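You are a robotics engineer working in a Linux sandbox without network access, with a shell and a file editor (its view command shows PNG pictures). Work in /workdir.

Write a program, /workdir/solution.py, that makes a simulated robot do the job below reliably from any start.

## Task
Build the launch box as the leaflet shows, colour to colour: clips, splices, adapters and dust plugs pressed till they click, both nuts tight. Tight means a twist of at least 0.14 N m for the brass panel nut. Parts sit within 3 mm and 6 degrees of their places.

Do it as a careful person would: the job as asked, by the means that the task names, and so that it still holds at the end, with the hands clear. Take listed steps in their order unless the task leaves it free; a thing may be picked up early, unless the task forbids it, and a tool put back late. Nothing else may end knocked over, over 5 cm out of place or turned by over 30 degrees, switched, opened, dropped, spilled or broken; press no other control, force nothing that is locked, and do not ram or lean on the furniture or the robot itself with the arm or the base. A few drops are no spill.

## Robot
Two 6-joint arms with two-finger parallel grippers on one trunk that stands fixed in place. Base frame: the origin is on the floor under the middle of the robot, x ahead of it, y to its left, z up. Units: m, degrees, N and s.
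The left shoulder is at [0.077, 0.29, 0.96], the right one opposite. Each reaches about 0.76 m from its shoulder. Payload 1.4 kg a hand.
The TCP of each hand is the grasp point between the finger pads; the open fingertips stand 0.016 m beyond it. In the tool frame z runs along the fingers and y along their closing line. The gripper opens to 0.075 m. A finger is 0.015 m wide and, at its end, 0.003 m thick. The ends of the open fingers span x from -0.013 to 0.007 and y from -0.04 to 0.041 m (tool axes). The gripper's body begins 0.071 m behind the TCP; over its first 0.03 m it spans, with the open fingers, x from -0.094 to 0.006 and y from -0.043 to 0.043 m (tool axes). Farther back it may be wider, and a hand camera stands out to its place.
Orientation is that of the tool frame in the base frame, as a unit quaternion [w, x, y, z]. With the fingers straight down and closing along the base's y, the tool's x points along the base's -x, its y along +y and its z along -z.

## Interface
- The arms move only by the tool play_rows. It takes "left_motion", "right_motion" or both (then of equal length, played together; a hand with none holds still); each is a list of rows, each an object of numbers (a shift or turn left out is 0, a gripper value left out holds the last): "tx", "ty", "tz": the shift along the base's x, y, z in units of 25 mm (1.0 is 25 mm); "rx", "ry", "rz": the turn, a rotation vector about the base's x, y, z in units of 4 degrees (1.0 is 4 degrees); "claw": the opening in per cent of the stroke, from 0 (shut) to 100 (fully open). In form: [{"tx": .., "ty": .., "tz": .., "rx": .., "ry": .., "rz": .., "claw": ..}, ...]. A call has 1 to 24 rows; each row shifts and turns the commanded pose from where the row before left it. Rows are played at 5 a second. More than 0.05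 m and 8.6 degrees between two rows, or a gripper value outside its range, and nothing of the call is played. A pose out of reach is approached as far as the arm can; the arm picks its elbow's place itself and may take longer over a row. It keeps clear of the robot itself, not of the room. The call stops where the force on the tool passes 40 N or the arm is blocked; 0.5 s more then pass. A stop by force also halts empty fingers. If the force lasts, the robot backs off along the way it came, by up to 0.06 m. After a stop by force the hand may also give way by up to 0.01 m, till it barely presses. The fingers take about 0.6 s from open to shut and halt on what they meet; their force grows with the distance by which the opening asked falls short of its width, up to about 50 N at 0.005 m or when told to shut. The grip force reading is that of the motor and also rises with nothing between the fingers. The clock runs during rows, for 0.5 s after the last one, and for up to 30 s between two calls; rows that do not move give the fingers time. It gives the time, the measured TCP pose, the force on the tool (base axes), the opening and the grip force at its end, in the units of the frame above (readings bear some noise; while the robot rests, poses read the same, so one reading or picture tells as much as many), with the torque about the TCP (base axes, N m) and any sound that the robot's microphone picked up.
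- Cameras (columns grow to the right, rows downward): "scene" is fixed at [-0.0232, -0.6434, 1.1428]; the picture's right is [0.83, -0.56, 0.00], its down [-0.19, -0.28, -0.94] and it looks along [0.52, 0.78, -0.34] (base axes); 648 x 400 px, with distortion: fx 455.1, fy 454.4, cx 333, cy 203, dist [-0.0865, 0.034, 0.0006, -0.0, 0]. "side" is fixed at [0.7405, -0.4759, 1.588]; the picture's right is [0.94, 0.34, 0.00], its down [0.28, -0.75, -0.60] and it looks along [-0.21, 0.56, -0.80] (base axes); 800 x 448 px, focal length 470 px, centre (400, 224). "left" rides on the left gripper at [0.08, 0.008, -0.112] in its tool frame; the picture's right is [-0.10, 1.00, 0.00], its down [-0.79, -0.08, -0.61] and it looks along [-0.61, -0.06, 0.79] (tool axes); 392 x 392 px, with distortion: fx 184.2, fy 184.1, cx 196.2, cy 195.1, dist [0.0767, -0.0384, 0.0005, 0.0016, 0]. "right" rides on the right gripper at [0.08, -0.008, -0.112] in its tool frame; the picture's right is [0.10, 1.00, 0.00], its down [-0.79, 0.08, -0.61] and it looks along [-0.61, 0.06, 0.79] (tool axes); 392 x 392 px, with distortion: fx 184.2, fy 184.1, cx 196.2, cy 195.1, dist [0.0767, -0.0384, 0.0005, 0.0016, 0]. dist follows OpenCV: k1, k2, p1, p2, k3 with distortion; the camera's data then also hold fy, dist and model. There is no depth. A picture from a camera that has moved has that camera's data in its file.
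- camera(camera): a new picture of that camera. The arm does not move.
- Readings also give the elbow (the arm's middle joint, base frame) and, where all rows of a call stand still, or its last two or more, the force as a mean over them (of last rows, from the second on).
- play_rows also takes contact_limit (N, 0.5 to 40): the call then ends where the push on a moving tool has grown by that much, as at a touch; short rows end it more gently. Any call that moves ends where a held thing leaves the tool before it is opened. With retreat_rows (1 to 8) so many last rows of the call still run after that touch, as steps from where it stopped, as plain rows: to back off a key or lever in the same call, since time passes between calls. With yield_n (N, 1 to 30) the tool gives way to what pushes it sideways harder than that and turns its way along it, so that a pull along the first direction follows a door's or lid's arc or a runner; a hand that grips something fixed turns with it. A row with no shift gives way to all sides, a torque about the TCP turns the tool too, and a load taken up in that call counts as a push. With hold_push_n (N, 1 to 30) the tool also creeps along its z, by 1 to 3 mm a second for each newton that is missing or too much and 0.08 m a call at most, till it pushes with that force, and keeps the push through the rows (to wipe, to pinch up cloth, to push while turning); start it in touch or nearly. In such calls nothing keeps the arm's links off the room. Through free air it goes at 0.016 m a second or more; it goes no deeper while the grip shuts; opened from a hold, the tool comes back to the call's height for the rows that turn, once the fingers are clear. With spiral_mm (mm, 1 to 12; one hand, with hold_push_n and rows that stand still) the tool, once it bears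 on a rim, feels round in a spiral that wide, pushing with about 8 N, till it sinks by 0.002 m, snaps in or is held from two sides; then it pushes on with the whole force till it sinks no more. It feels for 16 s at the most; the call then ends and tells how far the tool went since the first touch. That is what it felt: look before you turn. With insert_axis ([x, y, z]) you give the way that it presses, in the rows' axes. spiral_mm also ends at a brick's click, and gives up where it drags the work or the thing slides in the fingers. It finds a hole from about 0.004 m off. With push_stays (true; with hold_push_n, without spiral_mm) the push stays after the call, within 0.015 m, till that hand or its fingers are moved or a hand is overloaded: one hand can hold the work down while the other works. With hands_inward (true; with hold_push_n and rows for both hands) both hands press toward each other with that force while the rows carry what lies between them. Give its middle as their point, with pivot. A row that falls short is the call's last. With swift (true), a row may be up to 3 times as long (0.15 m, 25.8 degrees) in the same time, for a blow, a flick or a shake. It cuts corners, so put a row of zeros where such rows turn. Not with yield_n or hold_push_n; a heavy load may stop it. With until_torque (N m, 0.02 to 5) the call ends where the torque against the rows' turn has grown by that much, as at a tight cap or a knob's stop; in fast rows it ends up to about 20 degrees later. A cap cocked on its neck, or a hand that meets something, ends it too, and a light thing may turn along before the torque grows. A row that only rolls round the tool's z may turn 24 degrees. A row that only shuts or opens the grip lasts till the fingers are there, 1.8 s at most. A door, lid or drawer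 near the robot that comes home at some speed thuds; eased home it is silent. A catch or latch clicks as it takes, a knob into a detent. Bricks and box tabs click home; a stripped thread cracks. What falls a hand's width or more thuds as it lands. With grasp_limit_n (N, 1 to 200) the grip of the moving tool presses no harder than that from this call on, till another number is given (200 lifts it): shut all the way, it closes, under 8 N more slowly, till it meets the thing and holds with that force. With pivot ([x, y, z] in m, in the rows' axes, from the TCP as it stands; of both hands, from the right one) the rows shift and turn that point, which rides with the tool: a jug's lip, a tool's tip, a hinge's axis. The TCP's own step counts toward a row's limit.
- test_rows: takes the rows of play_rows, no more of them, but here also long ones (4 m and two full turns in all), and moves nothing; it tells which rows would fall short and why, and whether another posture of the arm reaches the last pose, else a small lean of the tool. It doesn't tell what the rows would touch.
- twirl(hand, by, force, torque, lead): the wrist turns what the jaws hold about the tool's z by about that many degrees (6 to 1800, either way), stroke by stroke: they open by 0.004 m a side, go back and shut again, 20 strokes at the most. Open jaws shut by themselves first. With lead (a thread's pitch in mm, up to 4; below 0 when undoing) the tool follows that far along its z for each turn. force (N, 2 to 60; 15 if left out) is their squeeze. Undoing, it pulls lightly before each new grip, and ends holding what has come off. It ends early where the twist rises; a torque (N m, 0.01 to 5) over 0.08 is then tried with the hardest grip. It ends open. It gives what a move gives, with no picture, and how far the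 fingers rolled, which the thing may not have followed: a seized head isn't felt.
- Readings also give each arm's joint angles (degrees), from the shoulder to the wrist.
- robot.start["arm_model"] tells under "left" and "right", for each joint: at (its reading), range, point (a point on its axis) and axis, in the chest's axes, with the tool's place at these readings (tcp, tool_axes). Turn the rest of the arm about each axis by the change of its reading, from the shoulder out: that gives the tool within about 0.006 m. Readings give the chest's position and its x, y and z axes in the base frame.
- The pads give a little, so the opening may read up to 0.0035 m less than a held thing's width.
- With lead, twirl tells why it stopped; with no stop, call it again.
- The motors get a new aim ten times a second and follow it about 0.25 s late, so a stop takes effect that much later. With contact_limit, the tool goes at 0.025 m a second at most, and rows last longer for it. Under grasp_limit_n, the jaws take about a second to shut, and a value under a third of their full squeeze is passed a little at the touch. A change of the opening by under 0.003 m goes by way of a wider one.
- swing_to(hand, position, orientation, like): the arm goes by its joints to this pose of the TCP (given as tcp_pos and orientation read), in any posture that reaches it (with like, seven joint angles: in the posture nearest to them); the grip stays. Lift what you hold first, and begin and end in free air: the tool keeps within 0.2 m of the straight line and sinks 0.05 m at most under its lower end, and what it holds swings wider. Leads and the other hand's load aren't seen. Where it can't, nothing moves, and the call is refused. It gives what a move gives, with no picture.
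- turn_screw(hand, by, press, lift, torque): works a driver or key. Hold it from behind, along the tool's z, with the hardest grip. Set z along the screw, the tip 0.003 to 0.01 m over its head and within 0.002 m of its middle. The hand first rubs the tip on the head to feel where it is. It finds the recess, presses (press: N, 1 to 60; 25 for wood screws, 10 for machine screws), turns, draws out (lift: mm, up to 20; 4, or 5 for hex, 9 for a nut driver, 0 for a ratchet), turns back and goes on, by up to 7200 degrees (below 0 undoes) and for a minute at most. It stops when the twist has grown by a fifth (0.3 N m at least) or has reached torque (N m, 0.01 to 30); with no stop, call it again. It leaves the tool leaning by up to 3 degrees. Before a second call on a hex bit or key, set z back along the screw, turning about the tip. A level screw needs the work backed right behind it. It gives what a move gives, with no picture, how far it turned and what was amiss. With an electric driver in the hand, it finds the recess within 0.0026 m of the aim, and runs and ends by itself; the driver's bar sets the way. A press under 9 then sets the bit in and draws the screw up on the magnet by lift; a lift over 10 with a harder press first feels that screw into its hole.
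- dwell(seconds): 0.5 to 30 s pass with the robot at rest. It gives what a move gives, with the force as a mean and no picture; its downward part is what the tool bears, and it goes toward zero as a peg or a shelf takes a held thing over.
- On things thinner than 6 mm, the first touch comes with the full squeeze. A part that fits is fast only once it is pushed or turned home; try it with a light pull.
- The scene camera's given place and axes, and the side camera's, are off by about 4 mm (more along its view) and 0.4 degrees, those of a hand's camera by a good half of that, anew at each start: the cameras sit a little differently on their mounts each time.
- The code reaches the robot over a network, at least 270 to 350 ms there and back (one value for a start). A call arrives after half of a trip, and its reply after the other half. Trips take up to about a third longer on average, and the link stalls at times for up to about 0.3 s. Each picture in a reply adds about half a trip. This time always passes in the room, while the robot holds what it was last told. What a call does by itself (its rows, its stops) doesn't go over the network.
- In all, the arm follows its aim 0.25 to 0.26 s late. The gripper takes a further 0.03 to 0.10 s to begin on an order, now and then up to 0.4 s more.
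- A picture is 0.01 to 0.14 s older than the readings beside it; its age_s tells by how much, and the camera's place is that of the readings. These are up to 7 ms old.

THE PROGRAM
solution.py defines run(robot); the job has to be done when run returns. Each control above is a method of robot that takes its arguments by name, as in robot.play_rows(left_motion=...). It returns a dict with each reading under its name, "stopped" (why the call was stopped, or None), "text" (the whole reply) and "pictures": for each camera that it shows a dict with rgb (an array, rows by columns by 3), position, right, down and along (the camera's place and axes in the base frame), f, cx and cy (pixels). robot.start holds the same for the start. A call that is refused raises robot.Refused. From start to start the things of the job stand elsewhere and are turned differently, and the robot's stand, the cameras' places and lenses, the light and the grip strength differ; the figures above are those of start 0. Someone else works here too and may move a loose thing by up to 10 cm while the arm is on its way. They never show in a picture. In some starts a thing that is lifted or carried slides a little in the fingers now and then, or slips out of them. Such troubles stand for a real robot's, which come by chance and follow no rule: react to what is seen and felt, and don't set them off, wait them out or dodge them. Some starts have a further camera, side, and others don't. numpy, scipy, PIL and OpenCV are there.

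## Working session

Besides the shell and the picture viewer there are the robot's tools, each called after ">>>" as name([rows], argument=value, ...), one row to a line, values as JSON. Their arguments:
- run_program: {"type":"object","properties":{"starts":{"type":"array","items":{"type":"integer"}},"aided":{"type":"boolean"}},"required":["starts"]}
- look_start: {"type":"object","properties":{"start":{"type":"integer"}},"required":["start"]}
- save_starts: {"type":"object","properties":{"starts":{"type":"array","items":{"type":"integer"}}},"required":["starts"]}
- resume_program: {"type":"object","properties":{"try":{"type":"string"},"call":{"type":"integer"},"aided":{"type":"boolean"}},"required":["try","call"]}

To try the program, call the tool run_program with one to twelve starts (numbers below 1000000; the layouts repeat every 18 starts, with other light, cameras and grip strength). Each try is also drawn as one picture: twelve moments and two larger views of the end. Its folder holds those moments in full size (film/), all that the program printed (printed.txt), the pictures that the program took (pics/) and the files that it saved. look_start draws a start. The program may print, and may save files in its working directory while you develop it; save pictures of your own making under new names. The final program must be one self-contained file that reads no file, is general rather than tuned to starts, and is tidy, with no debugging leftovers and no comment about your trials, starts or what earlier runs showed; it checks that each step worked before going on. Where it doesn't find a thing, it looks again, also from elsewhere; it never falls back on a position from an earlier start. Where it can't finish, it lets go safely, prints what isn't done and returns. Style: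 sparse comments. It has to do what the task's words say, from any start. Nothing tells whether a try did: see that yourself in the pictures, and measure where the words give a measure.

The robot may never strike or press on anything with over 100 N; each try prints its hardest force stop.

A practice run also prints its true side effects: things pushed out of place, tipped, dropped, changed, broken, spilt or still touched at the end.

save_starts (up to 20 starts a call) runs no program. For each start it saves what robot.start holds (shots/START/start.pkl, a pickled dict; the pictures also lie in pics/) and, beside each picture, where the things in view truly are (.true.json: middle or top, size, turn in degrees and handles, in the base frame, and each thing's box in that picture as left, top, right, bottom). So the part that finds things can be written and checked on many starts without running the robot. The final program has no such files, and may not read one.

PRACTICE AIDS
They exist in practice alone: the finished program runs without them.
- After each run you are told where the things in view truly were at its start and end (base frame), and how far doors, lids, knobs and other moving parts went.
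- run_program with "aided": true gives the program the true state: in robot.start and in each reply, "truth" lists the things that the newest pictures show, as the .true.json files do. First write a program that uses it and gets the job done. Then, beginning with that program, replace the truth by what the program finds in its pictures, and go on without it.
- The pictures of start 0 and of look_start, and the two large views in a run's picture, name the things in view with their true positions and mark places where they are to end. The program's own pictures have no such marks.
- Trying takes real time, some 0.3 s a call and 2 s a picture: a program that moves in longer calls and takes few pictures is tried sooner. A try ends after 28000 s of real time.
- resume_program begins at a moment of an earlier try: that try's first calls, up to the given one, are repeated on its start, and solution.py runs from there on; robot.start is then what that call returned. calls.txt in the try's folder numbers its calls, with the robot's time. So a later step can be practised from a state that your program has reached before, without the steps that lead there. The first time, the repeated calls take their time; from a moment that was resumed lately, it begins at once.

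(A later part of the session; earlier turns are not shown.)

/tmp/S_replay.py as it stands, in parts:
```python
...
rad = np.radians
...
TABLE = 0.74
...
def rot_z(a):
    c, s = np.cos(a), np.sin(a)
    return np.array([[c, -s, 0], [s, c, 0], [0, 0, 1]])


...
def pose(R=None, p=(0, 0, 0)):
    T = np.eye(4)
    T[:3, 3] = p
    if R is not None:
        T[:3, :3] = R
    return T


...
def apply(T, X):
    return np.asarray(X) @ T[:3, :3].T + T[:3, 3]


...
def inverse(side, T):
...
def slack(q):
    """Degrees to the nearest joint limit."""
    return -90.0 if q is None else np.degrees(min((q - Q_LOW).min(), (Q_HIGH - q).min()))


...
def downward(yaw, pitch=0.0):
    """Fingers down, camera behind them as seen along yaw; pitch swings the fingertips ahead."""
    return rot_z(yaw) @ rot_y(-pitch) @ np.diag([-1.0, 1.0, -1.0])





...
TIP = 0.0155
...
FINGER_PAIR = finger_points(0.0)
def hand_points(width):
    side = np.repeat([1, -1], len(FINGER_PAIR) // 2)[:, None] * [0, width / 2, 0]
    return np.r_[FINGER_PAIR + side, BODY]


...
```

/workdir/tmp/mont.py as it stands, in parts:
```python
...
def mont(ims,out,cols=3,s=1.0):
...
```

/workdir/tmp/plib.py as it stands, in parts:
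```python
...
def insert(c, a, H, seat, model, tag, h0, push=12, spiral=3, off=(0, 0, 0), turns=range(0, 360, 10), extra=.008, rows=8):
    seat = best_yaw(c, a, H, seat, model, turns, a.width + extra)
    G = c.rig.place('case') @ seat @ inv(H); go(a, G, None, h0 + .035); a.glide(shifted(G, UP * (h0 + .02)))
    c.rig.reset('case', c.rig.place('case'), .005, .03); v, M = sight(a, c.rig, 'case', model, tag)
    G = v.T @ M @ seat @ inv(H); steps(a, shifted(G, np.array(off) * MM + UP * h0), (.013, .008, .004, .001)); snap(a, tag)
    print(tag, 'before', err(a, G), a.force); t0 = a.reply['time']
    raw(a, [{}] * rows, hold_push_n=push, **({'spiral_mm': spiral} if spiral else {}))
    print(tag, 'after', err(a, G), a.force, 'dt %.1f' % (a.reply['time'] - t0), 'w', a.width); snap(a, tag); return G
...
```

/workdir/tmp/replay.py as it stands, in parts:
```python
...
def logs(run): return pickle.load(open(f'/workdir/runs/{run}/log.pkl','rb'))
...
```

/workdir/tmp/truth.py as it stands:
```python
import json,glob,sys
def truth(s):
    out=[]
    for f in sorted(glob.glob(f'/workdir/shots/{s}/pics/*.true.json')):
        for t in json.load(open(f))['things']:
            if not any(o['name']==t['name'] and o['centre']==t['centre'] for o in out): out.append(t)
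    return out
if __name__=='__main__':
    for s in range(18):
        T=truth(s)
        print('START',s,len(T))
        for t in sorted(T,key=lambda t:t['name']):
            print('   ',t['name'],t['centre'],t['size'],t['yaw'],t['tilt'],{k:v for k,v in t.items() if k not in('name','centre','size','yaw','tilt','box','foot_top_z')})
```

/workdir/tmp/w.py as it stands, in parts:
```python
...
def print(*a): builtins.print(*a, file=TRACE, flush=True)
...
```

```bash
cd /workdir; for s in 9 10 14 16; do echo == $s; grep -v "weak\|inspect\|   -> True" runs/027_start$s/trace.txt | cut -c1-170 | head -60; ls runs/027_start$s | tr '\n' ' '; done
```

```text
== 9
    0 #0 survey 
  case case/None(554,173,0.0 y-91 t0) panel panel/None(743,485,0.0 y-90 t0) 
   clip/1(638,341,4.5 y0 t0) clip/1(701,247,1.2 y0 t0) plug/5(401,267,0.1 y0 t0) splice/7(695,274,2.1 y0 t0) splice/7(452,232,-1.5 y0 t0) spool/2(413,476,9.2 y0 t0) spool
  280 #211 bring_case 
  280 #211  locate case/None(554,173,0.0 y-91 t0)
  299 #221  shift case/None(554,172,0.0 y-91 t0)
  299 #221   clear place/None(498,302,0.0 y-75 t0) case/None(554,172,0.0 y-91 t0)
  305 #225    shift splice/7(452,233,0.0 y78 t0)
  305 #225     take left splice/7(452,233,0.0 y78 t0) G(c1.0 p20 o22)
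               -> width 4.6 grip [-0.82  0.51 -0.7  -0.    0.24 -0.07]
  342 #256     set_down left 
  358 #266   take left case/None(554,172,0.0 y-91 t0) G(c0.2 p0 o19)
             -> width 2.6 grip [0.55 0.84 1.43 0.2  0.11 0.03]
  382 #286   set_down left 
  394 #294  locate case/None(498,302,0.0 y-76 t0)
  417 #311 do panel
  417 #311  locate panel/None(742,487,0.0 y-90 t0)
  421 #313  shift panel/None(743,486,0.0 y-90 t0)
Trying again: no way to move the panel.
  421 #313 do panel
  421 #313  locate panel/None(743,486,0.0 y-90 t0)
  433 #324  shift panel/None(743,485,0.0 y-91 t0)
Trying again: no way to move the panel.
  433 #324 do panel
  433 #324  locate panel/None(743,485,0.0 y-91 t0)
  443 #334  shift panel/None(743,485,0.0 y-91 t0)
Trying again: no way to move the panel.
  443 #334 do panel
  443 #334  locate panel/None(743,485,0.0 y-91 t0)
  447 #338  shift panel/None(743,486,0.0 y-90 t0)
Trying again: no way to move the panel.
  447 #338 do panel
  447 #338  locate panel/None(743,486,0.0 y-90 t0)
  450 #340  shift panel/None(743,486,0.0 y-90 t0)
Trying again: no way to move the panel.
  450 #340 do panel
  450 #340  locate panel/None(743,486,0.0 y-90 t0)
  452 #342  shift panel/None(743,486,0.0 y-90 t0)
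Trying again: no way to move the panel.
  452 #342 do panel
  452 #342  locate panel/None(743,486,0.0 y-90 t0)
  455 #344  shift panel/None(743,486,0.0 y-90 t0)
Trying again: no way to move the panel.
  455 #344 do panel
  455 #344  locate panel/None(743,486,0.0 y-90 t0)
  457 #346  shift panel/None(743,486,0.0 y-90 t0)
Giving up: no way to move the panel.
Not done: panel, blue adapter, green adapter, beige adapter, teal adapter, blue dust plug, green dust plug, beige dust plug, teal dust plug
END t 464 calls 348 cpu 18 pics 64
calls.txt film film.png log.pkl pics printed.txt solution.py st_311.pkl st_313.pkl st_324.pkl st_334.pkl st_338.pkl st_340.pkl st_342.pkl st_344.pkl tr_313.pkl tr_324.pkl tr_334.pkl tr_338.pkl tr_340.pkl tr_342.pkl tr_344.pkl tr_346.pkl trace.txt trouble_313.png trouble_324.png trouble_334.png trouble_338.png trouble_340.png trouble_342.png trouble_344.png trouble_346.png == 10
    0 #0 survey 
  case case/None(486,205,0.0 y91 t0) panel panel/None(551,412,0.0 y-3 t0) 
   spool/2(368,366,10.8 y0 t0) nut/3(351,275,2.0 y0 t0) adapter/3(589,67,-1.4 y0 t0) adapter/6(619,-12,-1.9 y0 t0) splice/7(597,210,1.6 y0 t0) spool/3(424,588,10.0 y0 t0)
  241 #185 bring_case 
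  241 #185  locate case/None(486,205,0.0 y91 t0)
  257 #191  shift case/None(486,205,0.0 y91 t0)
  257 #191   clear place/None(490,218,0.0 y-94 t0) case/None(486,205,0.0 y91 t0)
  257 #191   take left case/None(486,205,0.0 y91 t0) G(c0.9 p0 o19)
             -> width 2.7 grip [-1.9  -0.19 -1.65  0.15  0.22 -0.07]
  276 #205   set_down left 
  291 #213  locate case/None(490,219,0.0 y-94 t0)
  328 #245 do splice 1
  344 #258  shift splice/7(596,213,0.0 y139 t0)
  344 #258   take left splice/7(596,213,0.0 y139 t0) G(c3.4 p20 o29)
Trying again: the splice is not where it was.
  355 #266 do splice 1
  359 #270  shift splice/7(596,213,0.0 y140 t0)
  359 #270   take left splice/7(596,213,0.0 y140 t0) G(c3.0 p20 o29)
Trying again: the splice is not where it was.
  369 #277 do splice 1
  383 #290  shift splice/7(596,213,0.0 y140 t0)
  383 #290   take left splice/7(596,213,0.0 y140 t0) G(c3.3 p20 o29)
Trying again: the splice is not where it was.
  400 #304 do splice 1
  408 #310  shift splice/7(596,214,0.0 y140 t0)
  408 #310   take left splice/7(596,214,0.0 y140 t0) G(c3.1 p20 o29)
Trying again: the splice is not where it was.
  418 #317 do splice 1
  422 #321  shift splice/7(596,213,0.0 y140 t0)
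  422 #321   take left splice/7(596,213,0.0 y140 t0) G(c2.9 p20 o29)
Trying again: the splice is not where it was.
  432 #328 do splice 1
  446 #341  shift splice/7(596,213,0.0 y140 t0)
  446 #341   take left splice/7(596,213,0.0 y140 t0) G(c2.9 p20 o29)
Trying again: the splice is not where it was.
  461 #352 do splice 1
  468 #358  shift splice/7(596,213,0.0 y140 t0)
  468 #358   take left splice/7(596,213,0.0 y140 t0) G(c2.9 p20 o29)
Trying again: the splice is not where it was.
  476 #363 do splice 1
  487 #373  shift splice/7(596,213,0.0 y140 t0)
  487 #373   take left splice/7(596,213,0.0 y140 t0) G(c3.5 p20 o29)
Giving up: the splice is not where it was.
Not done: splice 1, splice 2, panel, nut 1, nut 2
END t 505 calls 382 cpu 25 pics 77
calls.txt film film.png log.pkl pics printed.txt solution.py st_245.pkl st_266.pkl st_277.pkl st_304.pkl st_317.pkl st_328.pkl st_352.pkl st_363.pkl tr_263.pkl tr_274.pkl tr_301.pkl tr_314.pkl tr_325.pkl tr_349.pkl tr_360.pkl tr_377.pkl trace.txt trouble_263.png trouble_274.png trouble_301.png trouble_314.png trouble_325.png trouble_349.png trouble_360.png trouble_377.png == 14
    0 #0 survey 
  case case/None(552,152,0.0 y-90 t0) panel panel/None(599,452,0.0 y-52 t0) 
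   spool/2(373,335,9.5 y0 t0) plug/3(641,17,0.5 y0 t0) plug/4(710,202,0.9 y0 t0) splice/7(689,26,-0.7 y0 t0) clip/1(427,219,0.8 y0 t0) clip/1(344,77,0.5 y0 t0) adapter/6(
  188 #130 bring_case 
  188 #130  locate case/None(552,152,0.0 y-90 t0)
  204 #136  shift case/None(552,152,0.0 y-90 t0)
  204 #136   clear place/None(478,248,0.0 y-104 t0) case/None(552,152,0.0 y-90 t0)
  227 #157    shift clip/1(429,219,0.0 y5 t0)
  227 #157     take left clip/1(429,219,0.0 y5 t0) G(c0.1 p0 o40)
               -> width 22.6 grip [ 0.53 -0.21 -0.09 -0.01 -0.13 -0.12]
  239 #167     set_down left 
  258 #177   take left case/None(552,152,0.0 y-90 t0) G(c0.3 p0 o19)
             -> width 2.8 grip [ 0.7   0.54 -0.76 -0.1   0.26 -0.18]
  271 #187   set_down left 
  287 #200  locate case/None(480,247,0.0 y-104 t0)
  340 #241 do splice 1
  356 #255  shift splice/7(690,28,0.0 y44 t0)
  356 #255   take left splice/7(690,28,0.0 y44 t0) G(c9.5 p53 o55)
Trying again: the fingers have missed the splice.
  375 #269 do splice 1
  379 #273  shift splice/7(702,33,0.0 y40 t0)
  379 #273   take left splice/7(702,33,0.0 y40 t0) G(c9.7 p53 o55)
Trying again: the splice is not where it was.
  390 #280 do splice 1
  397 #284  shift splice/7(701,34,0.0 y40 t0)
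  397 #284   take left splice/7(701,34,0.0 y40 t0) G(c9.5 p53 o55)
Trying again: the fingers have missed the splice.
  415 #297 do splice 1
  425 #307  shift splice/7(713,39,0.0 y38 t0)
Trying again: no way to move the splice.
  430 #311 do splice 1
  442 #317  shift splice/7(710,39,0.0 y38 t0)
  442 #317   take left splice/7(710,39,0.0 y38 t0) G(c12.9 p53 o57)
Trying again: the splice is not where it was.
  459 #328 do splice 1
  474 #338  shift splice/7(711,38,0.0 y39 t0)
  474 #338   take left splice/7(711,38,0.0 y39 t0) G(c13.4 p53 o57)
Trying again: the splice is not where it was.
  494 #356 do splice 1
  503 #362  shift splice/7(708,40,0.0 y39 t0)
  503 #362   take left splice/7(708,40,0.0 y39 t0) G(c12.5 p53 o57)
Trying again: the splice is not where it was.
  522 #378 do splice 1
  528 #382  shift splice/7(710,39,0.0 y39 t0)
  528 #382   take left splice/7(710,39,0.0 y39 t0) G(c13.0 p53 o57)
Giving up: the splice is not where it was.
Not done: splice 1, splice 2, panel, nut 1, nut 2
END t 552 calls 396 cpu 23 pics 93
calls.txt film film.png log.pkl pics printed.txt solution.py st_241.pkl st_269.pkl st_280.pkl st_297.pkl st_311.pkl st_328.pkl st_356.pkl st_378.pkl tr_266.pkl tr_277.pkl tr_294.pkl tr_307.pkl tr_325.pkl tr_353.pkl tr_375.pkl tr_390.pkl trace.txt trouble_266.png trouble_277.png trouble_294.png trouble_307.png trouble_325.png trouble_353.png trouble_375.png trouble_390.png == 16
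    0 #0 survey 
  case case/None(625,33,0.0 y-78 t0) panel panel/None(611,260,0.0 y-171 t0) 
   splice/7(506,123,-0.9 y0 t0) clip/1(375,226,1.1 y0 t0) clip/1(458,64,0.3 y0 t0) spool/3(429,130,2.3 y0 t0) nut/3(480,-27,2.1 y0 t0) plug/4(407,69,0.3 y0 t0) adapter/5(
  237 #183 bring_case 
  237 #183  locate case/None(625,33,0.0 y-78 t0)
  254 #190  shift case/None(625,32,0.0 y-78 t0)
  254 #190   clear place/None(447,488,0.0 y-79 t0) case/None(625,32,0.0 y-78 t0)
  272 #203    shift spool/2(415,430,0.0 y-4 t0)
  272 #203     take left spool/2(415,430,0.0 y-4 t0) G(c0.1 p0 o72)
               -> width 55.0 grip [-1.19 -0.7   1.55 -0.36  0.68  0.21]
  293 #222     set_down left 
  305 #230   take left case/None(625,32,0.0 y-78 t0) G(c2.4 p36 o19)
             -> width 2.7 grip [-0.17  0.23  3.67  0.2   0.1   0.15]
  344 #267   set_down left 
  371 #286  locate case/None(448,488,0.0 y-79 t0)
  408 #319 do panel
  408 #319  locate panel/None(609,260,0.0 y-171 t0)
  418 #325  take left panel/None(611,261,0.0 y-171 t0) G(c3.7 p20 o29)
            -> width 13.8 grip [-0.12  0.06 -0.67 -0.02 -0.88 -0.1 ]
  441 #344  fit panel
         touch 1 aim [0. 0.] at [3.11 1.49] out [-0.23 -0.97] rot [ 0.18  0.15 -0.02] sunk 7.8 F [-1.6  0.1  1.7] J6 -79
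  470 #371 do blue adapter
  488 #385  take left adapter/6(426,-80,0.0 y59 t0) G(c3.9 p0 o27)
            -> width 10.7 grip [-1.37  0.22  6.74  0.    0.06  2.7 ]
  504 #396  fit blue adapter
Trying again: the seat of the adapter is out of reach.
  507 #398 set_down left 
  526 #409 do blue adapter
  539 #422  take left adapter/6(462,211,0.0 y88 t0) G(c2.3 p0 o27)
            -> width 10.5 grip [-0.97 -0.6   0.1   0.    0.16  1.51]
  565 #445  fit blue adapter
         touch 1 aim [0. 0.] at [0.94 0.67] out [-0.43 -0.9 ] rot [ 0.52 -0.14 -0.51] sunk 5.6 F [-1.1 -1.8  1.3] J6 -61
  ! 465 play_rows None ['heard: snap']
  598 #469 do green adapter
  616 #483  shift adapter/4(406,-146,0.0 y40 t0)
  616 #483   take left adapter/4(406,-146,0.0 y40 t0) G(c2.0 p28 o29)
             -> width 20.8 grip [-0.04 -1.49  2.6  -0.29 -0.   -0.95]
  649 #505   set_down left 
  676 #526  take left adapter/4(439,207,0.0 y113 t0) G(c2.5 p0 o27)
            -> width 10.7 grip [-0.7  -0.13  0.77  0.   -0.24 -1.31]
  704 #549  fit green adapter
         touch 1 aim [0. 0.] at [0.64 0.43] out [-0.3  -0.95] rot [ 0.39 -0.18  0.31] sunk 7.7 F [-0.3 -0.5 -0.4] J6 -69
  ! 567 play_rows None ['heard: snap']
  734 #571 do beige adapter
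  751 #585  shift adapter/3(541,-346,0.0 y67 t0)
  751 #585   take right adapter/3(541,-346,0.0 y67 t0) G(c2.6 p48 o27)
             -> width 10.5 grip [ 0.39  0.   -1.02  0.   -0.09  0.  ]
  777 #604   set_down right 
  823 #630  take left adapter/3(443,217,0.0 y33 t0) G(c2.8 p0 o27)
            -> width 10.7 grip [ 0.68  0.24  0.63 -0.01 -0.18  4.38]
  842 #647  fit beige adapter
         touch 1 aim [0. 0.] at [0.24 0.37] out [-0.32 -0.95] rot [-0.16  0.2  -0.43] sunk 3.5 F [ 0.3 -0.2  2.2] J6 -67
  ! 675 play_rows None ['heard: snap']
  881 #679 do teal adapter
  887 #683  take left adapter/5(375,66,0.0 y102 t0) G(c2.1 p0 o27)
            -> width 10.5 grip [-2.1  -0.2  -0.42 -0.02  1.03 -2.37]
  914 #704  fit teal adapter
Trying again: the adapter has moved in the fingers.
  923 #709 set_down left 
  938 #719 do teal adapter
calls.txt film film.png log.pkl pics printed.txt solution.py st_1002.pkl st_1051.pkl st_1077.pkl st_319.pkl st_371.pkl st_409.pkl st_469.pkl st_571.pkl st_679.pkl st_719.pkl st_799.pkl st_884.pkl st_942.pkl tr_1040.pkl tr_1074.pkl tr_1176.pkl tr_396.pkl tr_707.pkl tr_873.pkl tr_929.pkl tr_983.pkl trace.txt trouble_1040.png trouble_1074.png trouble_1176.png trouble_396.png trouble_707.png trouble_873.png trouble_929.png trouble_983.png 
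```

```bash
cd /workdir/tmp; cat mont.py t39.py; grep -v "weak\|inspect\|   -> True" ../runs/027_start16/trace.txt | cut -c1-170 | tail -42; python3 - <<'E'
import cv2
from mont import mont
R='/workdir/runs/027_start'
mont([cv2.imread(R+f) for f in ['9/trouble_313.png','10/trouble_263.png','14/trouble_266.png','14/trouble_277.png']],'/workdir/tmp/a.png',2)
E
```

```text
import cv2,numpy as np,sys
def mont(ims,out,cols=3,s=1.0):
    ims=[cv2.imread(i) if isinstance(i,str) else i for i in ims]
    ims=[cv2.resize(i,None,fx=s,fy=s,interpolation=cv2.INTER_CUBIC) for i in ims]
    h=max(i.shape[0] for i in ims); w=max(i.shape[1] for i in ims)
    rows=(len(ims)+cols-1)//cols
    g=np.zeros((rows*h,cols*w,3),np.uint8)
    for k,i in enumerate(ims):
        g[k//cols*h:k//cols*h+i.shape[0],k%cols*w:k%cols*w+i.shape[1]]=i
    cv2.imwrite(out,g)
if __name__=='__main__':
    mont(sys.argv[4:],sys.argv[1],int(sys.argv[2]),float(sys.argv[3]))
from replay import *
from mont import mont
ims=[]
for a in sys.argv[3:]:
    run,ii=a.split(':'); L=logs(run)
    for i in ii.split(','):
        l=L[int(i)]; b,v,arm=scene(l); k=int(sys.argv[2]); im=overlay(b,v,k); im=im[:300*k] if k<3 else im[110*k:230*k,136*k:256*k]; im=im.copy(); cv2.putText(im,f"{run[3:]}:{i} {l['tag']}",(3,14),0,.5,(255,255,255),1); ims.append(im)
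mont(ims,'/workdir/tmp/a.png',int(sys.argv[1]))
 1036 #804   take right plug/6(574,-323,0.0 y76 t0) G(c1.0 p10 o22)
             -> width 5.0 grip [ 0.02  0.31 -1.5  -0.   -0.1   3.98]
 1053 #818   set_down right 
 1085 #835  take left plug/6(373,89,0.0 y59 t0) G(c2.6 p0 o22)
            -> width 5.0 grip [-0.7  -0.46 -0.71  0.   -0.25 -0.53]
 1124 #868  fit blue dust plug
Trying again: the plug has moved in the fingers.
 1137 #875 set_down left 
 1153 #884 do blue dust plug
 1176 #906  take left plug/6(431,205,0.0 y126 t0) G(c2.5 p0 o22)
            -> width 5.0 grip [-1.66 -0.    0.33 -0.    1.09 -0.  ]
 1191 #918  fit blue dust plug
Trying again: the plug has moved in the fingers.
 1209 #931 set_down left 
 1227 #942 do blue dust plug
 1250 #964  take left plug/6(431,205,0.0 y128 t0) G(c2.5 p0 o22)
            -> width 5.0 grip [ 0.29 -0.45  0.06 -0.    0.7  -0.31]
 1268 #980  fit blue dust plug
Trying again: the plug has moved in the fingers.
 1278 #985 set_down left 
 1304 #1002 do blue dust plug
 1320 #1018  take left plug/6(438,209,0.0 y87 t0) G(c2.5 p0 o22)
            -> width 5.0 grip [ 0.07 -0.07 -0.75  0.   -0.14 -2.14]
 1342 #1037  fit blue dust plug
Trying again: the plug has moved in the fingers.
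 1354 #1042 set_down left 
 1369 #1051 do blue dust plug
 1373 #1055  shift plug/6(423,194,0.0 y45 t94)
 1373 #1055   take left plug/6(423,194,0.0 y45 t94) G(c3.6 p43 o25)
Trying again: the fingers have missed the plug.
 1399 #1077 do blue dust plug
 1405 #1081  shift plug/6(436,198,0.0 y39 t94)
 1405 #1081   take left plug/6(436,198,0.0 y39 t94) G(c1.5 p36 o22)
             -> width 5.0 grip [ 0.47  0.    0.86 -0.   -0.28 -0.  ]
 1426 #1099   set_down left 
 1467 #1133  take left plug/6(497,229,0.0 y87 t0) G(c2.6 p0 o22)
            -> width 5.0 grip [-0.1   0.23 -0.61  0.   -0.01 -1.63]
 1504 #1164  fit blue dust plug
Trying again: the plug has moved in the fingers.
 1524 #1178 set_down left 
ENOUGH
END t 1524 calls 1178 cpu 41 pics 169
```

View /workdir/tmp/a.png

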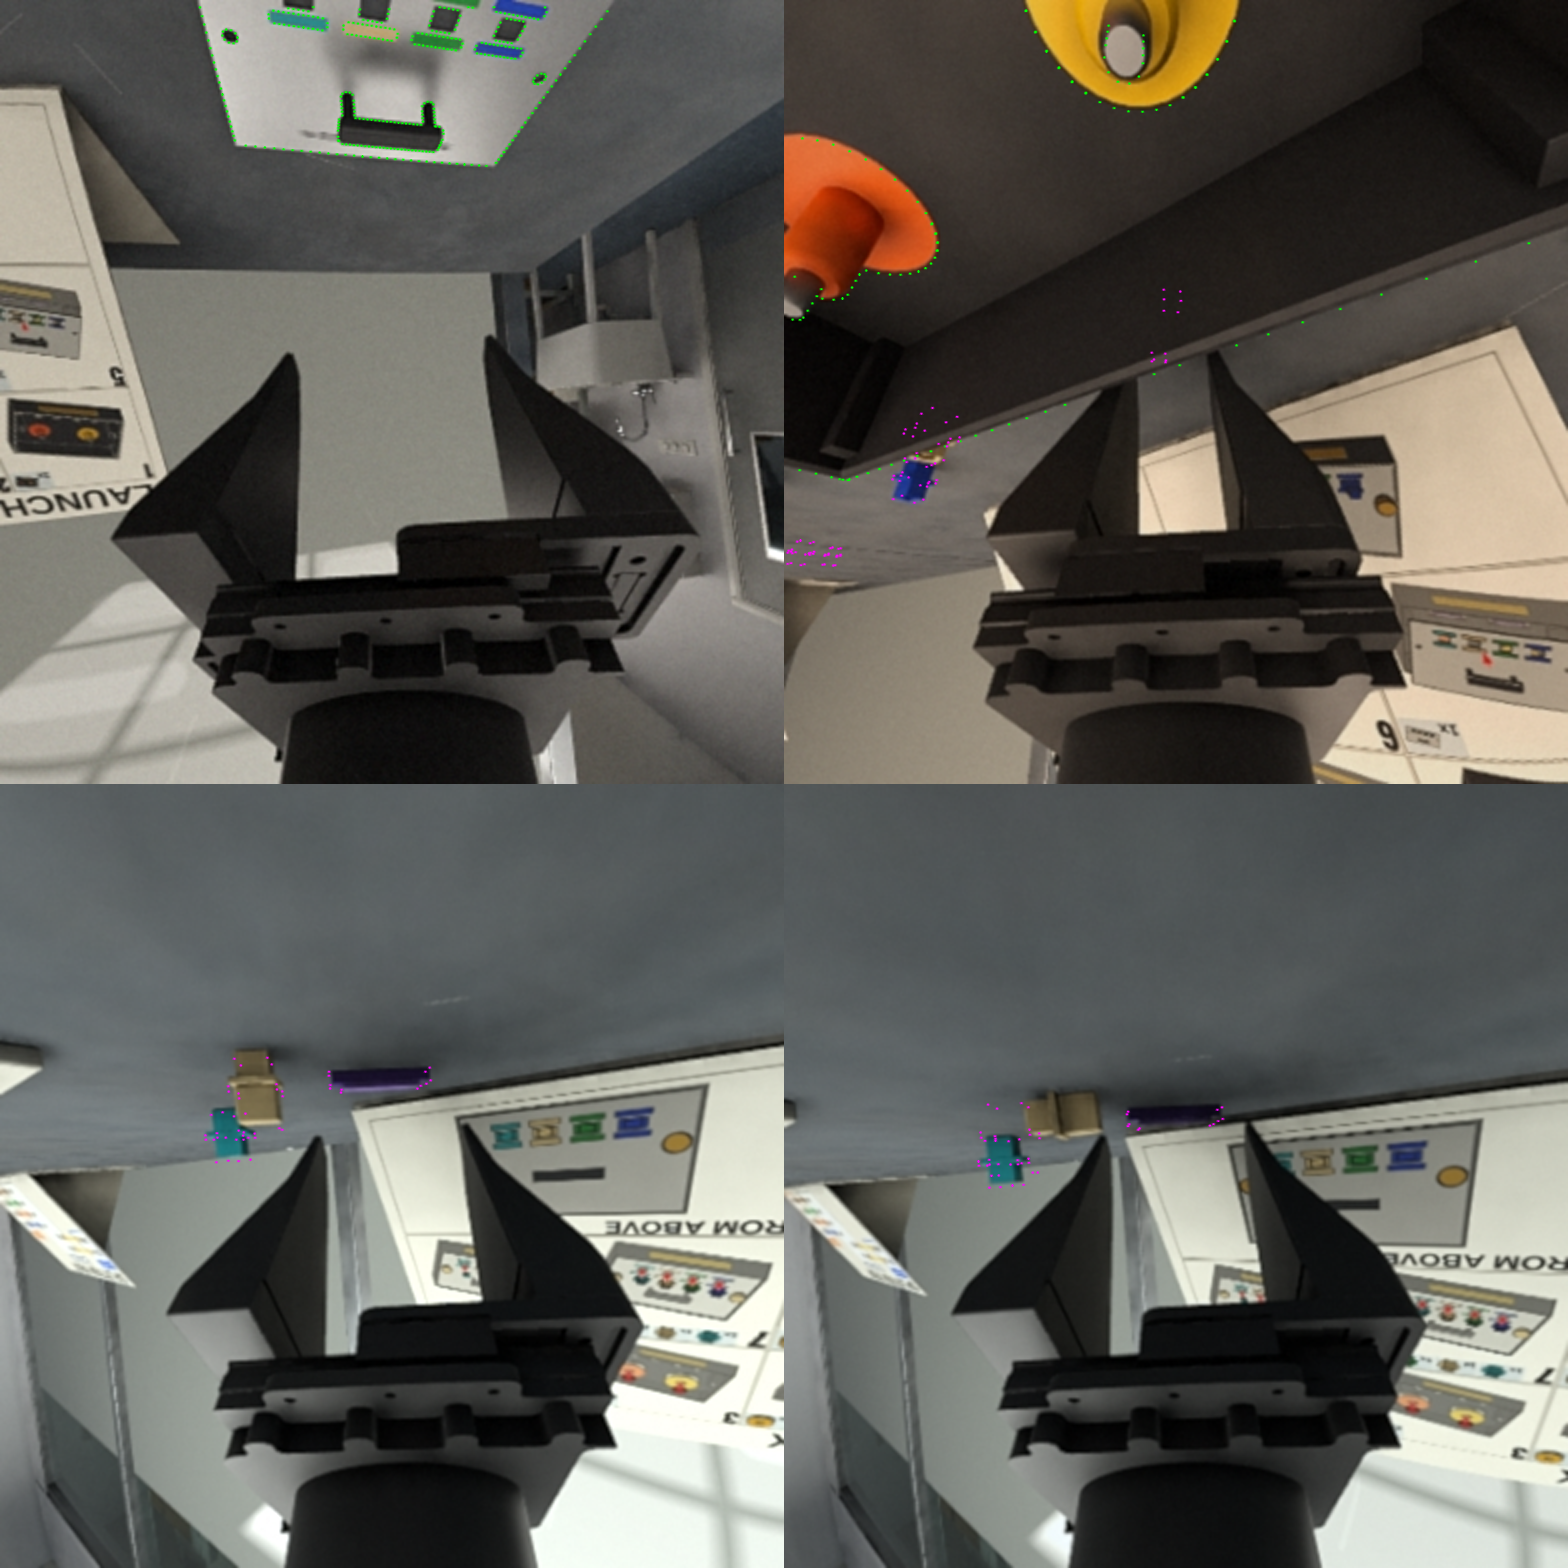

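```bash
cd /workdir/tmp; cat > t43.py <<'E'
from replay import *
best={}
X=hand_points(0.0)
for roll in range(-115,116,10):
  for pitch in range(30,80,2):
    R=downward(0,rad(pitch))@rot_z(rad(roll))
    Y=X@R.T; f=Y[:len(FINGER_PAIR)]; i=f[:,2].argmin()
    low=Y[len(FINGER_PAIR):,2].min()-f[i,2]
    if low<0.003: continue
    for r in np.arange(.78,.6,-.002):
        T=pose(R,np.array([.06+r,.3,TABLE+.002])-f[i]); q=inverse('left',T)
        if slack(q)>2.5:
            best.setdefault(roll,[]).append((round(r,3),pitch,round(low*1e3),X[i]*1e3,np.degrees(q).round())); break
for k,v in best.items(): print(k,max(v,key=lambda o:o[0]))
for roll in (-115,-95,5,95,115): print(roll,[(o[1],float(o[0])) for o in best[roll]])
E
python3 t43.py
python3 - <<'E'
import sys; sys.path.insert(0,'/workdir/tmp')
from replay import *
L=logs('027_start14')
for i,l in enumerate(L):
    if l['n']>240 and l['n']<300:
        tr=[t for t in l['truth'] or [] if 'splice' in t['name'] and t['centre'][0]>.65]
        sp=[T for k,h,T,on in l['things'] if k=='splice' and T[0,3]>.65]
        print(i,l['n'],l['tag'],'tip',apply(l['tool'],[.006,0,TIP])*1e3,'pitch %.0f'%np.degrees(np.arccos(-l['tool'][2,2])),'w %.1f'%(l['width']*1e3),'est',sp[0][:3,3]*1e3,'true',tr and np.array(tr[0]['centre'])*1e3, np.degrees(l['q']))
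E
```

```text
-115 (np.float64(0.708), 40, 4, array([-5. ,  2. , 15.5]), array([   4.,   89.,   23.,   28.,    2., -112.]))
-105 (np.float64(0.714), 44, 4, array([-5. ,  2. , 15.5]), array([   4.,   89.,   26.,   22.,    3., -102.]))
-95 (np.float64(0.726), 50, 4, array([-5. ,  2. , 15.5]), array([  4.,  90.,  26.,  14.,   3., -93.]))
-85 (np.float64(0.732), 54, 4, array([ 6. ,  2. , 15.5]), array([  5.,  93.,  22.,  11.,   4., -82.]))
-75 (np.float64(0.728), 54, 5, array([ 6. ,  2. , 15.5]), array([  5.,  92.,  22.,  12.,   4., -72.]))
-65 (np.float64(0.728), 56, 4, array([ 6. ,  2. , 15.5]), array([  4.,  91.,  25.,   8.,   4., -63.]))
-55 (np.float64(0.73), 58, 4, array([ 6. ,  2. , 15.5]), array([  4.,  91.,  25.,   6.,   3., -53.]))
-45 (np.float64(0.722), 56, 6, array([ 6. ,  2. , 15.5]), array([  3.,  89.,  26.,   9.,   3., -43.]))
-35 (np.float64(0.714), 54, 5, array([ 6. ,  2. , 15.5]), array([  3.,  88.,  25.,  13.,   2., -33.]))
-25 (np.float64(0.706), 52, 7, array([ 6. ,  2. , 15.5]), array([  2.,  87.,  25.,  16.,   1., -24.]))
-15 (np.float64(0.704), 52, 5, array([ 6. ,  2. , 15.5]), array([  1.,  86.,  26.,  15.,   1., -14.]))
-5 (np.float64(0.704), 52, 6, array([ 6. ,  2. , 15.5]), array([ 0., 87., 25., 16.,  0., -5.]))
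5 (np.float64(0.704), 52, 6, array([ 6. , -2. , 15.5]), array([-0., 87., 25., 16., -0.,  5.]))
15 (np.float64(0.704), 52, 5, array([ 6. , -2. , 15.5]), array([-1., 86., 26., 15., -1., 14.]))
25 (np.float64(0.706), 52, 7, array([ 6. , -2. , 15.5]), array([-2., 87., 25., 16., -1., 24.]))
35 (np.float64(0.714), 54, 5, array([ 6. , -2. , 15.5]), array([-3., 88., 25., 13., -2., 33.]))
45 (np.float64(0.722), 56, 6, array([ 6. , -2. , 15.5]), array([-3., 89., 26.,  9., -3., 43.]))
55 (np.float64(0.73), 58, 4, array([ 6. , -2. , 15.5]), array([-4., 91., 25.,  6., -3., 53.]))
65 (np.float64(0.728), 56, 4, array([ 6. , -2. , 15.5]), array([-4., 91., 25.,  8., -4., 63.]))
75 (np.float64(0.728), 54, 5, array([ 6. , -2. , 15.5]), array([-5., 92., 22., 12., -4., 72.]))
85 (np.float64(0.732), 54, 4, array([ 6. , -2. , 15.5]), array([-5., 93., 22., 11., -4., 82.]))
95 (np.float64(0.726), 50, 4, array([-5. , -2. , 15.5]), array([-4., 90., 26., 14., -3., 93.]))
105 (np.float64(0.714), 44, 4, array([-5. , -2. , 15.5]), array([ -4.,  89.,  26.,  22.,  -3., 102.]))
115 (np.float64(0.708), 40, 4, array([-5. , -2. , 15.5]), array([ -4.,  89.,  23.,  28.,  -2., 112.]))
-115 [(30, 0.674), (32, 0.68), (34, 0.688), (36, 0.694), (38, 0.702), (40, 0.708)]
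-95 [(30, 0.662), (32, 0.67), (34, 0.676), (36, 0.684), (38, 0.69), (40, 0.698), (42, 0.704), (44, 0.71), (46, 0.716), (48, 0.722), (50, 0.726)]
5 [(30, 0.618), (32, 0.626), (34, 0.636), (36, 0.644), (38, 0.652), (40, 0.66), (42, 0.668), (44, 0.676), (46, 0.684), (48, 0.69), (50, 0.698), (52, 0.704)]
95 [(30, 0.662), (32, 0.67), (34, 0.676), (36, 0.684), (38, 0.69), (40, 0.698), (42, 0.704), (44, 0.71), (46, 0.716), (48, 0.722), (50, 0.726)]
115 [(30, 0.674), (32, 0.68), (34, 0.688), (36, 0.694), (38, 0.702), (40, 0.708)]
62 241  calibrate tip [497.9  320.5  910.73] pitch 12 w 74.7 est [689.62  26.55 739.22] true [688.  28. 743.] [ 13.29  30.92  79.88  64.5   10.36 -94.12]
63 245 splice 1 look_at tip [658.51  34.11 857.38] pitch 50 w 74.7 est [689.8   26.65 739.39] true [688.  28. 743.] [-22.92  59.89  50.46  22.38   2.31  -1.48]
64 255 splice 1 look_at tip [647.87 119.52 835.77] pitch 50 w 74.7 est [689.8   26.65 739.39] true [688.  28. 743.] [-7.6  70.1  32.43 48.24 43.09 47.52]
65 257 splice 1 sight tip [691.58  30.53 772.32] pitch 54 w 55.8 est [689.92  28.01 740.  ] true [688.  28. 743.] [-20.55  74.55  43.65  11.    10.5    5.78]
66 259 splice 1 sight tip [694.91  26.91 759.04] pitch 55 w 55.8 est [687.78  30.05 739.13] true [688.  28. 743.] [-20.83  76.55  43.55   7.79  10.01   5.31]
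67 271 splice 1 look_at tip [688.63  21.59 824.92] pitch 50 w 75.0 est [686.99  29.94 738.88] true [700.  33. 744.] [-22.94  76.87  24.71  30.4    2.26  -0.73]
68 273 splice 1 look_at tip [639.78 119.67 815.15] pitch 49 w 75.0 est [686.99  29.94 738.88] true [700.  33. 744.] [-7.61 69.78 36.82 46.04 42.96 47.39]
69 275 splice 1 sight tip [702.33  33.39 767.65] pitch 53 w 55.2 est [702.08  32.66 740.  ] true [700.  33. 744.] [-19.22  81.81  29.45  18.87  14.05   8.31]
70 277 splice 1 sight tip [701.35  33.   745.67] pitch 54 w 55.2 est [701.22  34.39 739.44] true [700.  33. 744.] [-19.76  81.94  34.71  12.61  12.07   6.83]
71 282 splice 1 look_at tip [674.49  39.27 842.06] pitch 50 w 75.0 est [701.22  34.39 739.44] true [700.  33. 744.] [-22.06  65.4   43.13  24.08   2.28  -0.51]
72 284 splice 1 look_at tip [638.17 164.5  850.85] pitch 50 w 75.0 est [701.22  34.39 739.44] true [700.  33. 744.] [-3.03 65.26 37.75 51.81 44.84 52.31]
73 286 splice 1 sight tip [700.91  31.8  767.64] pitch 54 w 54.9 est [700.98  33.94 740.  ] true [700.  33. 744.] [-19.22  80.47  32.43  16.88  14.15   8.87]
74 288 splice 1 sight tip [707.61  30.19 761.89] pitch 55 w 54.9 est [699.02  33.96 739.49] true [700.  33. 744.] [-19.15  82.12  31.66  14.08  13.45   7.39]
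```

```bash
cd /workdir/runs; for s in 0 1 4 6 7 11 13 17; do echo == $s; grep -A200 "do nut 1" 027_start$s/trace.txt | grep -v "weak\|inspect\|   -> True\|set_down\|shift" | cut -c1-175 | head -24; done; head -c 1500 027_start0/calls.txt
```

```text
== 0
  652 #495 do nut 1
  666 #504  take left nut/3(396,-130,0.0 y-1 t0) G(c6.0 p0 o37)
            -> width 21.0 grip [-0.56  1.41  4.64  0.94  0.48 -0.1 ]
  710 #536  fit nut 1
         touch 1 aim [0. 0.] at [ 0.33 -2.  ] out [ 0.22 -0.97] rot [-1.57  0.25  1.72] sunk -4.6 F [-0.9 -0.8  7.9] J6 -93
         touch 2 aim [0. 0.] at [-2.42 -1.02] out [ 0.2  -0.98] rot [ 0.03 -0.05  0.73] sunk -0.0 F [-2.7 -2.4  4.8] J6 -92
         touch 3 aim [0. 0.] at [-2.98 -2.47] out [ 0.18 -0.98] rot [-0.95  0.06 -0.68] sunk 0.1 F [-2.5 -3.1  5.2] J6 -91
         touch 4 aim [0. 0.] at [-2.98 -0.06] out [ 0.2  -0.98] rot [-0.41  1.4   0.43] sunk 0.2 F [-1.8 -2.6  4.3] J6 -92
         touch 5 aim [0. 0.] at [0.26 0.81] out [ 0.2  -0.98] rot [ 0.18 -0.08  0.39] sunk -0.0 F [-0.7 -2.3  4.3] J6 -92
  893 #649   tighten case/None(417,505,0.0 y-55 t0) 
  ! 679 play_rows stopped in row 7 (left hand): the torque grew by the amount asked; the commanded pose is now the measured one []
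  ! 700 play_rows stopped in row 4 (left hand): the torque grew by the amount asked; the commanded pose is now the measured one []
  ! 727 play_rows stopped in row 9 (left hand): the torque grew by the amount asked; the commanded pose is now the measured one []
  ! 754 play_rows stopped in row 6 (left hand): the torque grew by the amount asked; the commanded pose is now the measured one []
  ! 781 play_rows stopped in row 5 (left hand): the torque grew by the amount asked; the commanded pose is now the measured one []
  ! 800 play_rows stopped in row 5 (left hand): the torque grew by the amount asked; the commanded pose is now the measured one []
 1099 #804 do nut 2
 1117 #817   take right nut/3(472,-80,0.0 y-9 t0) G(c0.3 p10 o37)
             -> width 20.4 grip [ 0.44  1.27  1.48  0.86 -0.7   0.18]
  ! 843 play_rows None ['heard: thud']
            -> False nut/3(341,42,0.0 y-7 t0)
            -> False nut/3(338,616,1.2 y0 t0)
            -> False plug/3(344,126,-0.1 y0 t0)
 1217 #871  search 
== 1
  817 #676 do nut 1
  842 #698  take left nut/3(411,135,0.0 y5 t0) G(c0.4 p0 o37)
            -> width 20.6 grip [-0.16 -0.96  0.3  -0.84 -0.77 -0.57]
  879 #735  fit nut 1
         touch 1 aim [0. 0.] at [ 0.77 -0.18] out [ 0.24 -0.97] rot [ 0.31 -0.55  2.36] sunk 0.6 F [-3.5  0.   5. ] J6 -99
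  930 #775   tighten case/None(393,484,0.0 y101 t0) 
  ! 915 play_rows stopped in row 11 (left hand): the torque grew by the amount asked; the commanded pose is now the measured one []
  ! 934 play_rows stopped in row 4 (left hand): the torque grew by the amount asked; the commanded pose is now the measured one []
 1192 #938 do nut 2
 1207 #946   take right nut/3(671,-104,0.0 y12 t0) G(c1.9 p43 o37)
             -> width 20.4 grip [-0.98 -0.38 -0.3   0.45 -0.71  0.2 ]
 1256 #979  take left nut/3(419,142,0.0 y7 t0) G(c1.2 p0 o37)
            -> width 20.4 grip [ 0.45  0.78  0.03 -0.4  -0.99 -0.59]
 1297 #1017  fit nut 2
         touch 1 aim [0. 0.] at [-2.34 -2.62] out [ 0.12 -0.99] rot [0.33 0.37 1.29] sunk -3.4 F [-3.  -3.2  4.4] J6 -93
         touch 2 aim [0. 0.] at [-0.01 -1.68] out [ 0.05 -1.  ] rot [ 0.45  0.73 -2.92] sunk -3.7 F [-4.  -3.4  5.4] J6 -89
 1386 #1081   tighten case/None(392,483,0.0 y102 t0) 
  ! 1248 play_rows stopped in row 15 (left hand): the held thing left the tool; the commanded pose is now the measured one []
  ! 1267 play_rows stopped in row 4 (left hand): the torque grew by the amount asked; the commanded pose is now the measured one []
END t 1680 calls 1273 cpu 37 pics 128
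== 4
== 6
== 7
  946 #740 do nut 1
            -> False nut/3(342,460,1.2 y0 t0)
  974 #755   take right nut/3(403,-174,0.0 y10 t0) G(c0.3 p10 o37)
Trying again: the nut is not where it was.
  981 #760 do nut 1
            -> False adapter/3(582,-391,-17.2 y0 t0)
 1005 #778   take right nut/3(493,-204,0.0 y-0 t0) G(c0.3 p0 o37)
             -> width 20.4 grip [ 1.1   0.29 -1.39  0.14 -0.74  0.01]
 1074 #829  take left nut/3(335,12,0.0 y2 t0) G(c0.5 p0 o37)
            -> width 20.4 grip [ 0.12  0.55 -0.17 -0.49 -0.26  0.19]
 1085 #838  fit nut 1
         touch 1 aim [0. 0.] at [ 3.36 -0.39] out [ 0.21 -0.98] rot [ 0.46  0.23 -6.61] sunk -4.4 F [-5.7 -2.2  6.6] J6 -92
 1112 #855   tighten case/None(497,208,0.0 y-89 t0) 
  ! 965 play_rows stopped in row 12 (left hand): the torque grew by the amount asked; the commanded pose is now the measured one []
  ! 975 play_rows stopped in row 3 (left hand): the torque grew by the amount asked; the commanded pose is now the measured one []
 1337 #979 do nut 2
            -> False plug/3(736,-391,-7.6 y0 t0)
            -> False plug/3(404,-391,-11.0 y0 t0)
            -> False plug/3(634,-389,-7.2 y0 t0)
 1399 #1018  search 
            -> False adapter/3(387,-390,-0.4 y0 t0)
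            -> False adapter/3(673,-391,-11.6 y0 t0)
            -> False plug/3(455,-391,-1.3 y0 t0)
            -> False plug/3(699,-390,-8.0 y0 t0)
== 11
  635 #472 do nut 1
  641 #476  take left nut/3(397,147,0.0 y1 t0) G(c1.4 p0 o37)
            -> width 20.6 grip [ 0.63 -0.46  0.56 -0.46 -1.37  0.25]
  654 #486  fit nut 1
Trying again: the nut has moved in the fingers.
  694 #511 do nut 1
  709 #526  take left nut/3(436,201,0.0 y-2 t0) G(c0.8 p0 o37)
            -> width 20.6 grip [-0.26 -0.13  0.5   0.48  0.6  -0.1 ]
  732 #546  fit nut 1
         touch 1 aim [0. 0.] at [ 0.38 -3.43] out [ 0.18 -0.98] rot [-0.11  1.02  1.41] sunk -3.8 F [-4.2 -3.9  3. ] J6 -96
  785 #586   tighten case/None(420,498,0.0 y-89 t0) 
  ! 727 play_rows stopped in row 5 (left hand): the torque grew by the amount asked; the commanded pose is now the measured one []
  ! 780 play_rows stopped in row 4 (left hand): the torque grew by the amount asked; the commanded pose is now the measured one []
 1107 #784 do nut 2
 1118 #791   take right nut/3(480,-243,0.0 y-1 t0) G(c0.4 p20 o37)
             -> width 20.6 grip [-2.01 -0.4   0.76 -0.28  0.8  -0.46]
 1173 #825  take left nut/3(396,128,0.0 y-2 t0) G(c1.4 p0 o37)
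            -> width 20.5 grip [-1.24 -0.47 -0.25 -0.48 -0.31 -0.07]
 1189 #838  fit nut 2
         touch 1 aim [0. 0.] at [ 3.5  -1.42] out [ 0.18 -0.98] rot [-0.4   0.33  1.66] sunk -1.6 F [-3.2 -1.6  6.6] J6 -95
         touch 2 aim [0. 0.] at [-1.08 -0.22] out [ 0.13 -0.99] rot [ 0.08 -0.42 -0.61] sunk -0.2 F [-3.3 -2.3  5.5] J6 -92
 1274 #898   tighten case/None(423,500,0.0 y-89 t0) 
  ! 971 play_rows stopped in row 5 (left hand): the torque grew by the amount asked; the commanded pose is now the measured one []
  ! 1011 play_rows stopped in row 4 (left hand): the torque grew by the amount asked; the commanded pose is now the measured one []
== 13
== 17
  879 #656 do nut 1
  890 #661   take right nut/3(634,-188,0.0 y5 t0) G(c1.3 p36 o37)
             -> width 20.8 grip [ 1.03  0.36  0.45  0.37 -0.92  0.65]
  941 #692  take left nut/3(429,173,0.0 y-9 t0) G(c0.9 p0 o37)
            -> width 20.8 grip [ 0.33 -0.35  0.63  0.19  0.08 -0.26]
  983 #729  fit nut 1
         touch 1 aim [0. 0.] at [-0.43 -0.61] out [ 0.06 -1.  ] rot [-0.46  1.58 -3.06] sunk -2.2 F [-1.4 -2.   6.4] J6 -90
 1028 #762   tighten case/None(445,417,0.0 y-64 t0) 
  ! 876 play_rows stopped in row 12 (left hand): the torque grew by the amount asked; the commanded pose is now the measured one []
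  ! 885 play_rows stopped in row 3 (left hand): the torque grew by the amount asked; the commanded pose is now the measured one []
 1274 #889 do nut 2
 1285 #894   take right nut/3(642,-248,0.0 y8 t0) G(c1.5 p36 o37)
             -> width 20.5 grip [ 2.17  0.9   0.93  0.04 -0.26 -0.12]
 1337 #926  take left nut/3(431,168,0.0 y-6 t0) G(c1.0 p0 o37)
            -> width 20.5 grip [-0.58  1.5  -1.1  -0.47 -0.64 -0.23]
 1366 #950  fit nut 2
         touch 1 aim [0. 0.] at [-0.06  0.32] out [ 0.14 -0.99] rot [-0.1  -0.14  1.64] sunk -0.5 F [-1.2  1.3  4. ] J6 -95
 1391 #963   tighten case/None(446,419,0.0 y-65 t0) 
  ! 1016 play_rows stopped in row 9 (left hand): the torque grew by the amount asked; the commanded pose is now the measured one []
  ! 1054 play_rows stopped in row 5 (left hand): the torque grew by the amount asked; the commanded pose is now the measured one []
  ! 1087 play_rows stopped in row 5 (left hand): the torque grew by the amount asked; the commanded pose is now the measured one []
  ! 1114 play_rows stopped in row 9 (left hand): the torque grew by the amount asked; the commanded pose is now the measured one []
  ! 1124 play_rows stopped in row 5 (left hand): the torque grew by the amount asked; the commanded pose is now the measured one []
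END t 1678 calls 1130 cpu 35 pics 151
1 4.6 s play_rows
2 7.8 s play_rows
3 8.2 s camera
4 9.8 s dwell
5 10.1 s camera
6 11.6 s dwell
7 12.0 s camera
8 13.5 s dwell
9 13.9 s camera
10 15.4 s dwell
11 15.8 s camera
12 17.3 s dwell
13 20.3 s play_rows
14 20.6 s camera
15 25.2 s play_rows
16 25.6 s camera
17 29.2 s play_rows
18 29.6 s camera
19 33.5 s play_rows
20 33.9 s camera
21 35.4 s dwell
22 35.7 s camera
23 38.2 s play_rows
24 38.5 s camera
25 41.7 s play_rows
26 42.0 s camera
27 45.4 s play_rows
28 45.7 s camera
29 49.6 s play_rows
30 50.0 s camera
31 52.9 s play_rows
32 53.2 s camera
33 54.8 s dwell
34 55.1 s camera
35 56.6 s dwell
36 57.0 s camera
37 58.5 s dwell
38 58.8 s camera
39 60.3 s dwell
40 60.6 s camera
41 62.2 s dwell
42 65.9 s play_rows
43 66.2 s camera
44 69.7 s play_rows
45 70.0 s camera
46 73.6 s play_rows
47 74.0 s camera
48 75.5 s dwell
49 75.9 s camera
50 78.2 s play_rows
51 78.6 s camera
52 80.1 s dwell
53 80.4 s camera
54 82.0 s dwell
55 82.3 s camera
56 83.8 s dwell
57 84.2 s camera
58 86.7 s play_rows
59 87.0 s camera
60 89.5 s play_rows
61 89.8 s camera
62 92.0 s play_rows
63 92.4 s camera
64 93.9 s dwell
65 94.2 s camera
66 95.8 s dwell
67 96.1 s camera
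68 97.7 s dwell
69 98.0 s camera
70 99.6 s dwell
71 99.9 s camera
72 102.6 s play_rows
73 103.0 s camera
74 104.5 s dwell
75 104.8 s camera
76 107.4 s play_rows
77 107.7 s camera
78 112.1 s play_rows
79 116.5 s play_rows
80 116.9 s camera
81 119.8 s play_rows
82 120.1 s camera
83 122.2 s play_rows
84 122.6 s camera
85 124.1 s dwell
86 
```

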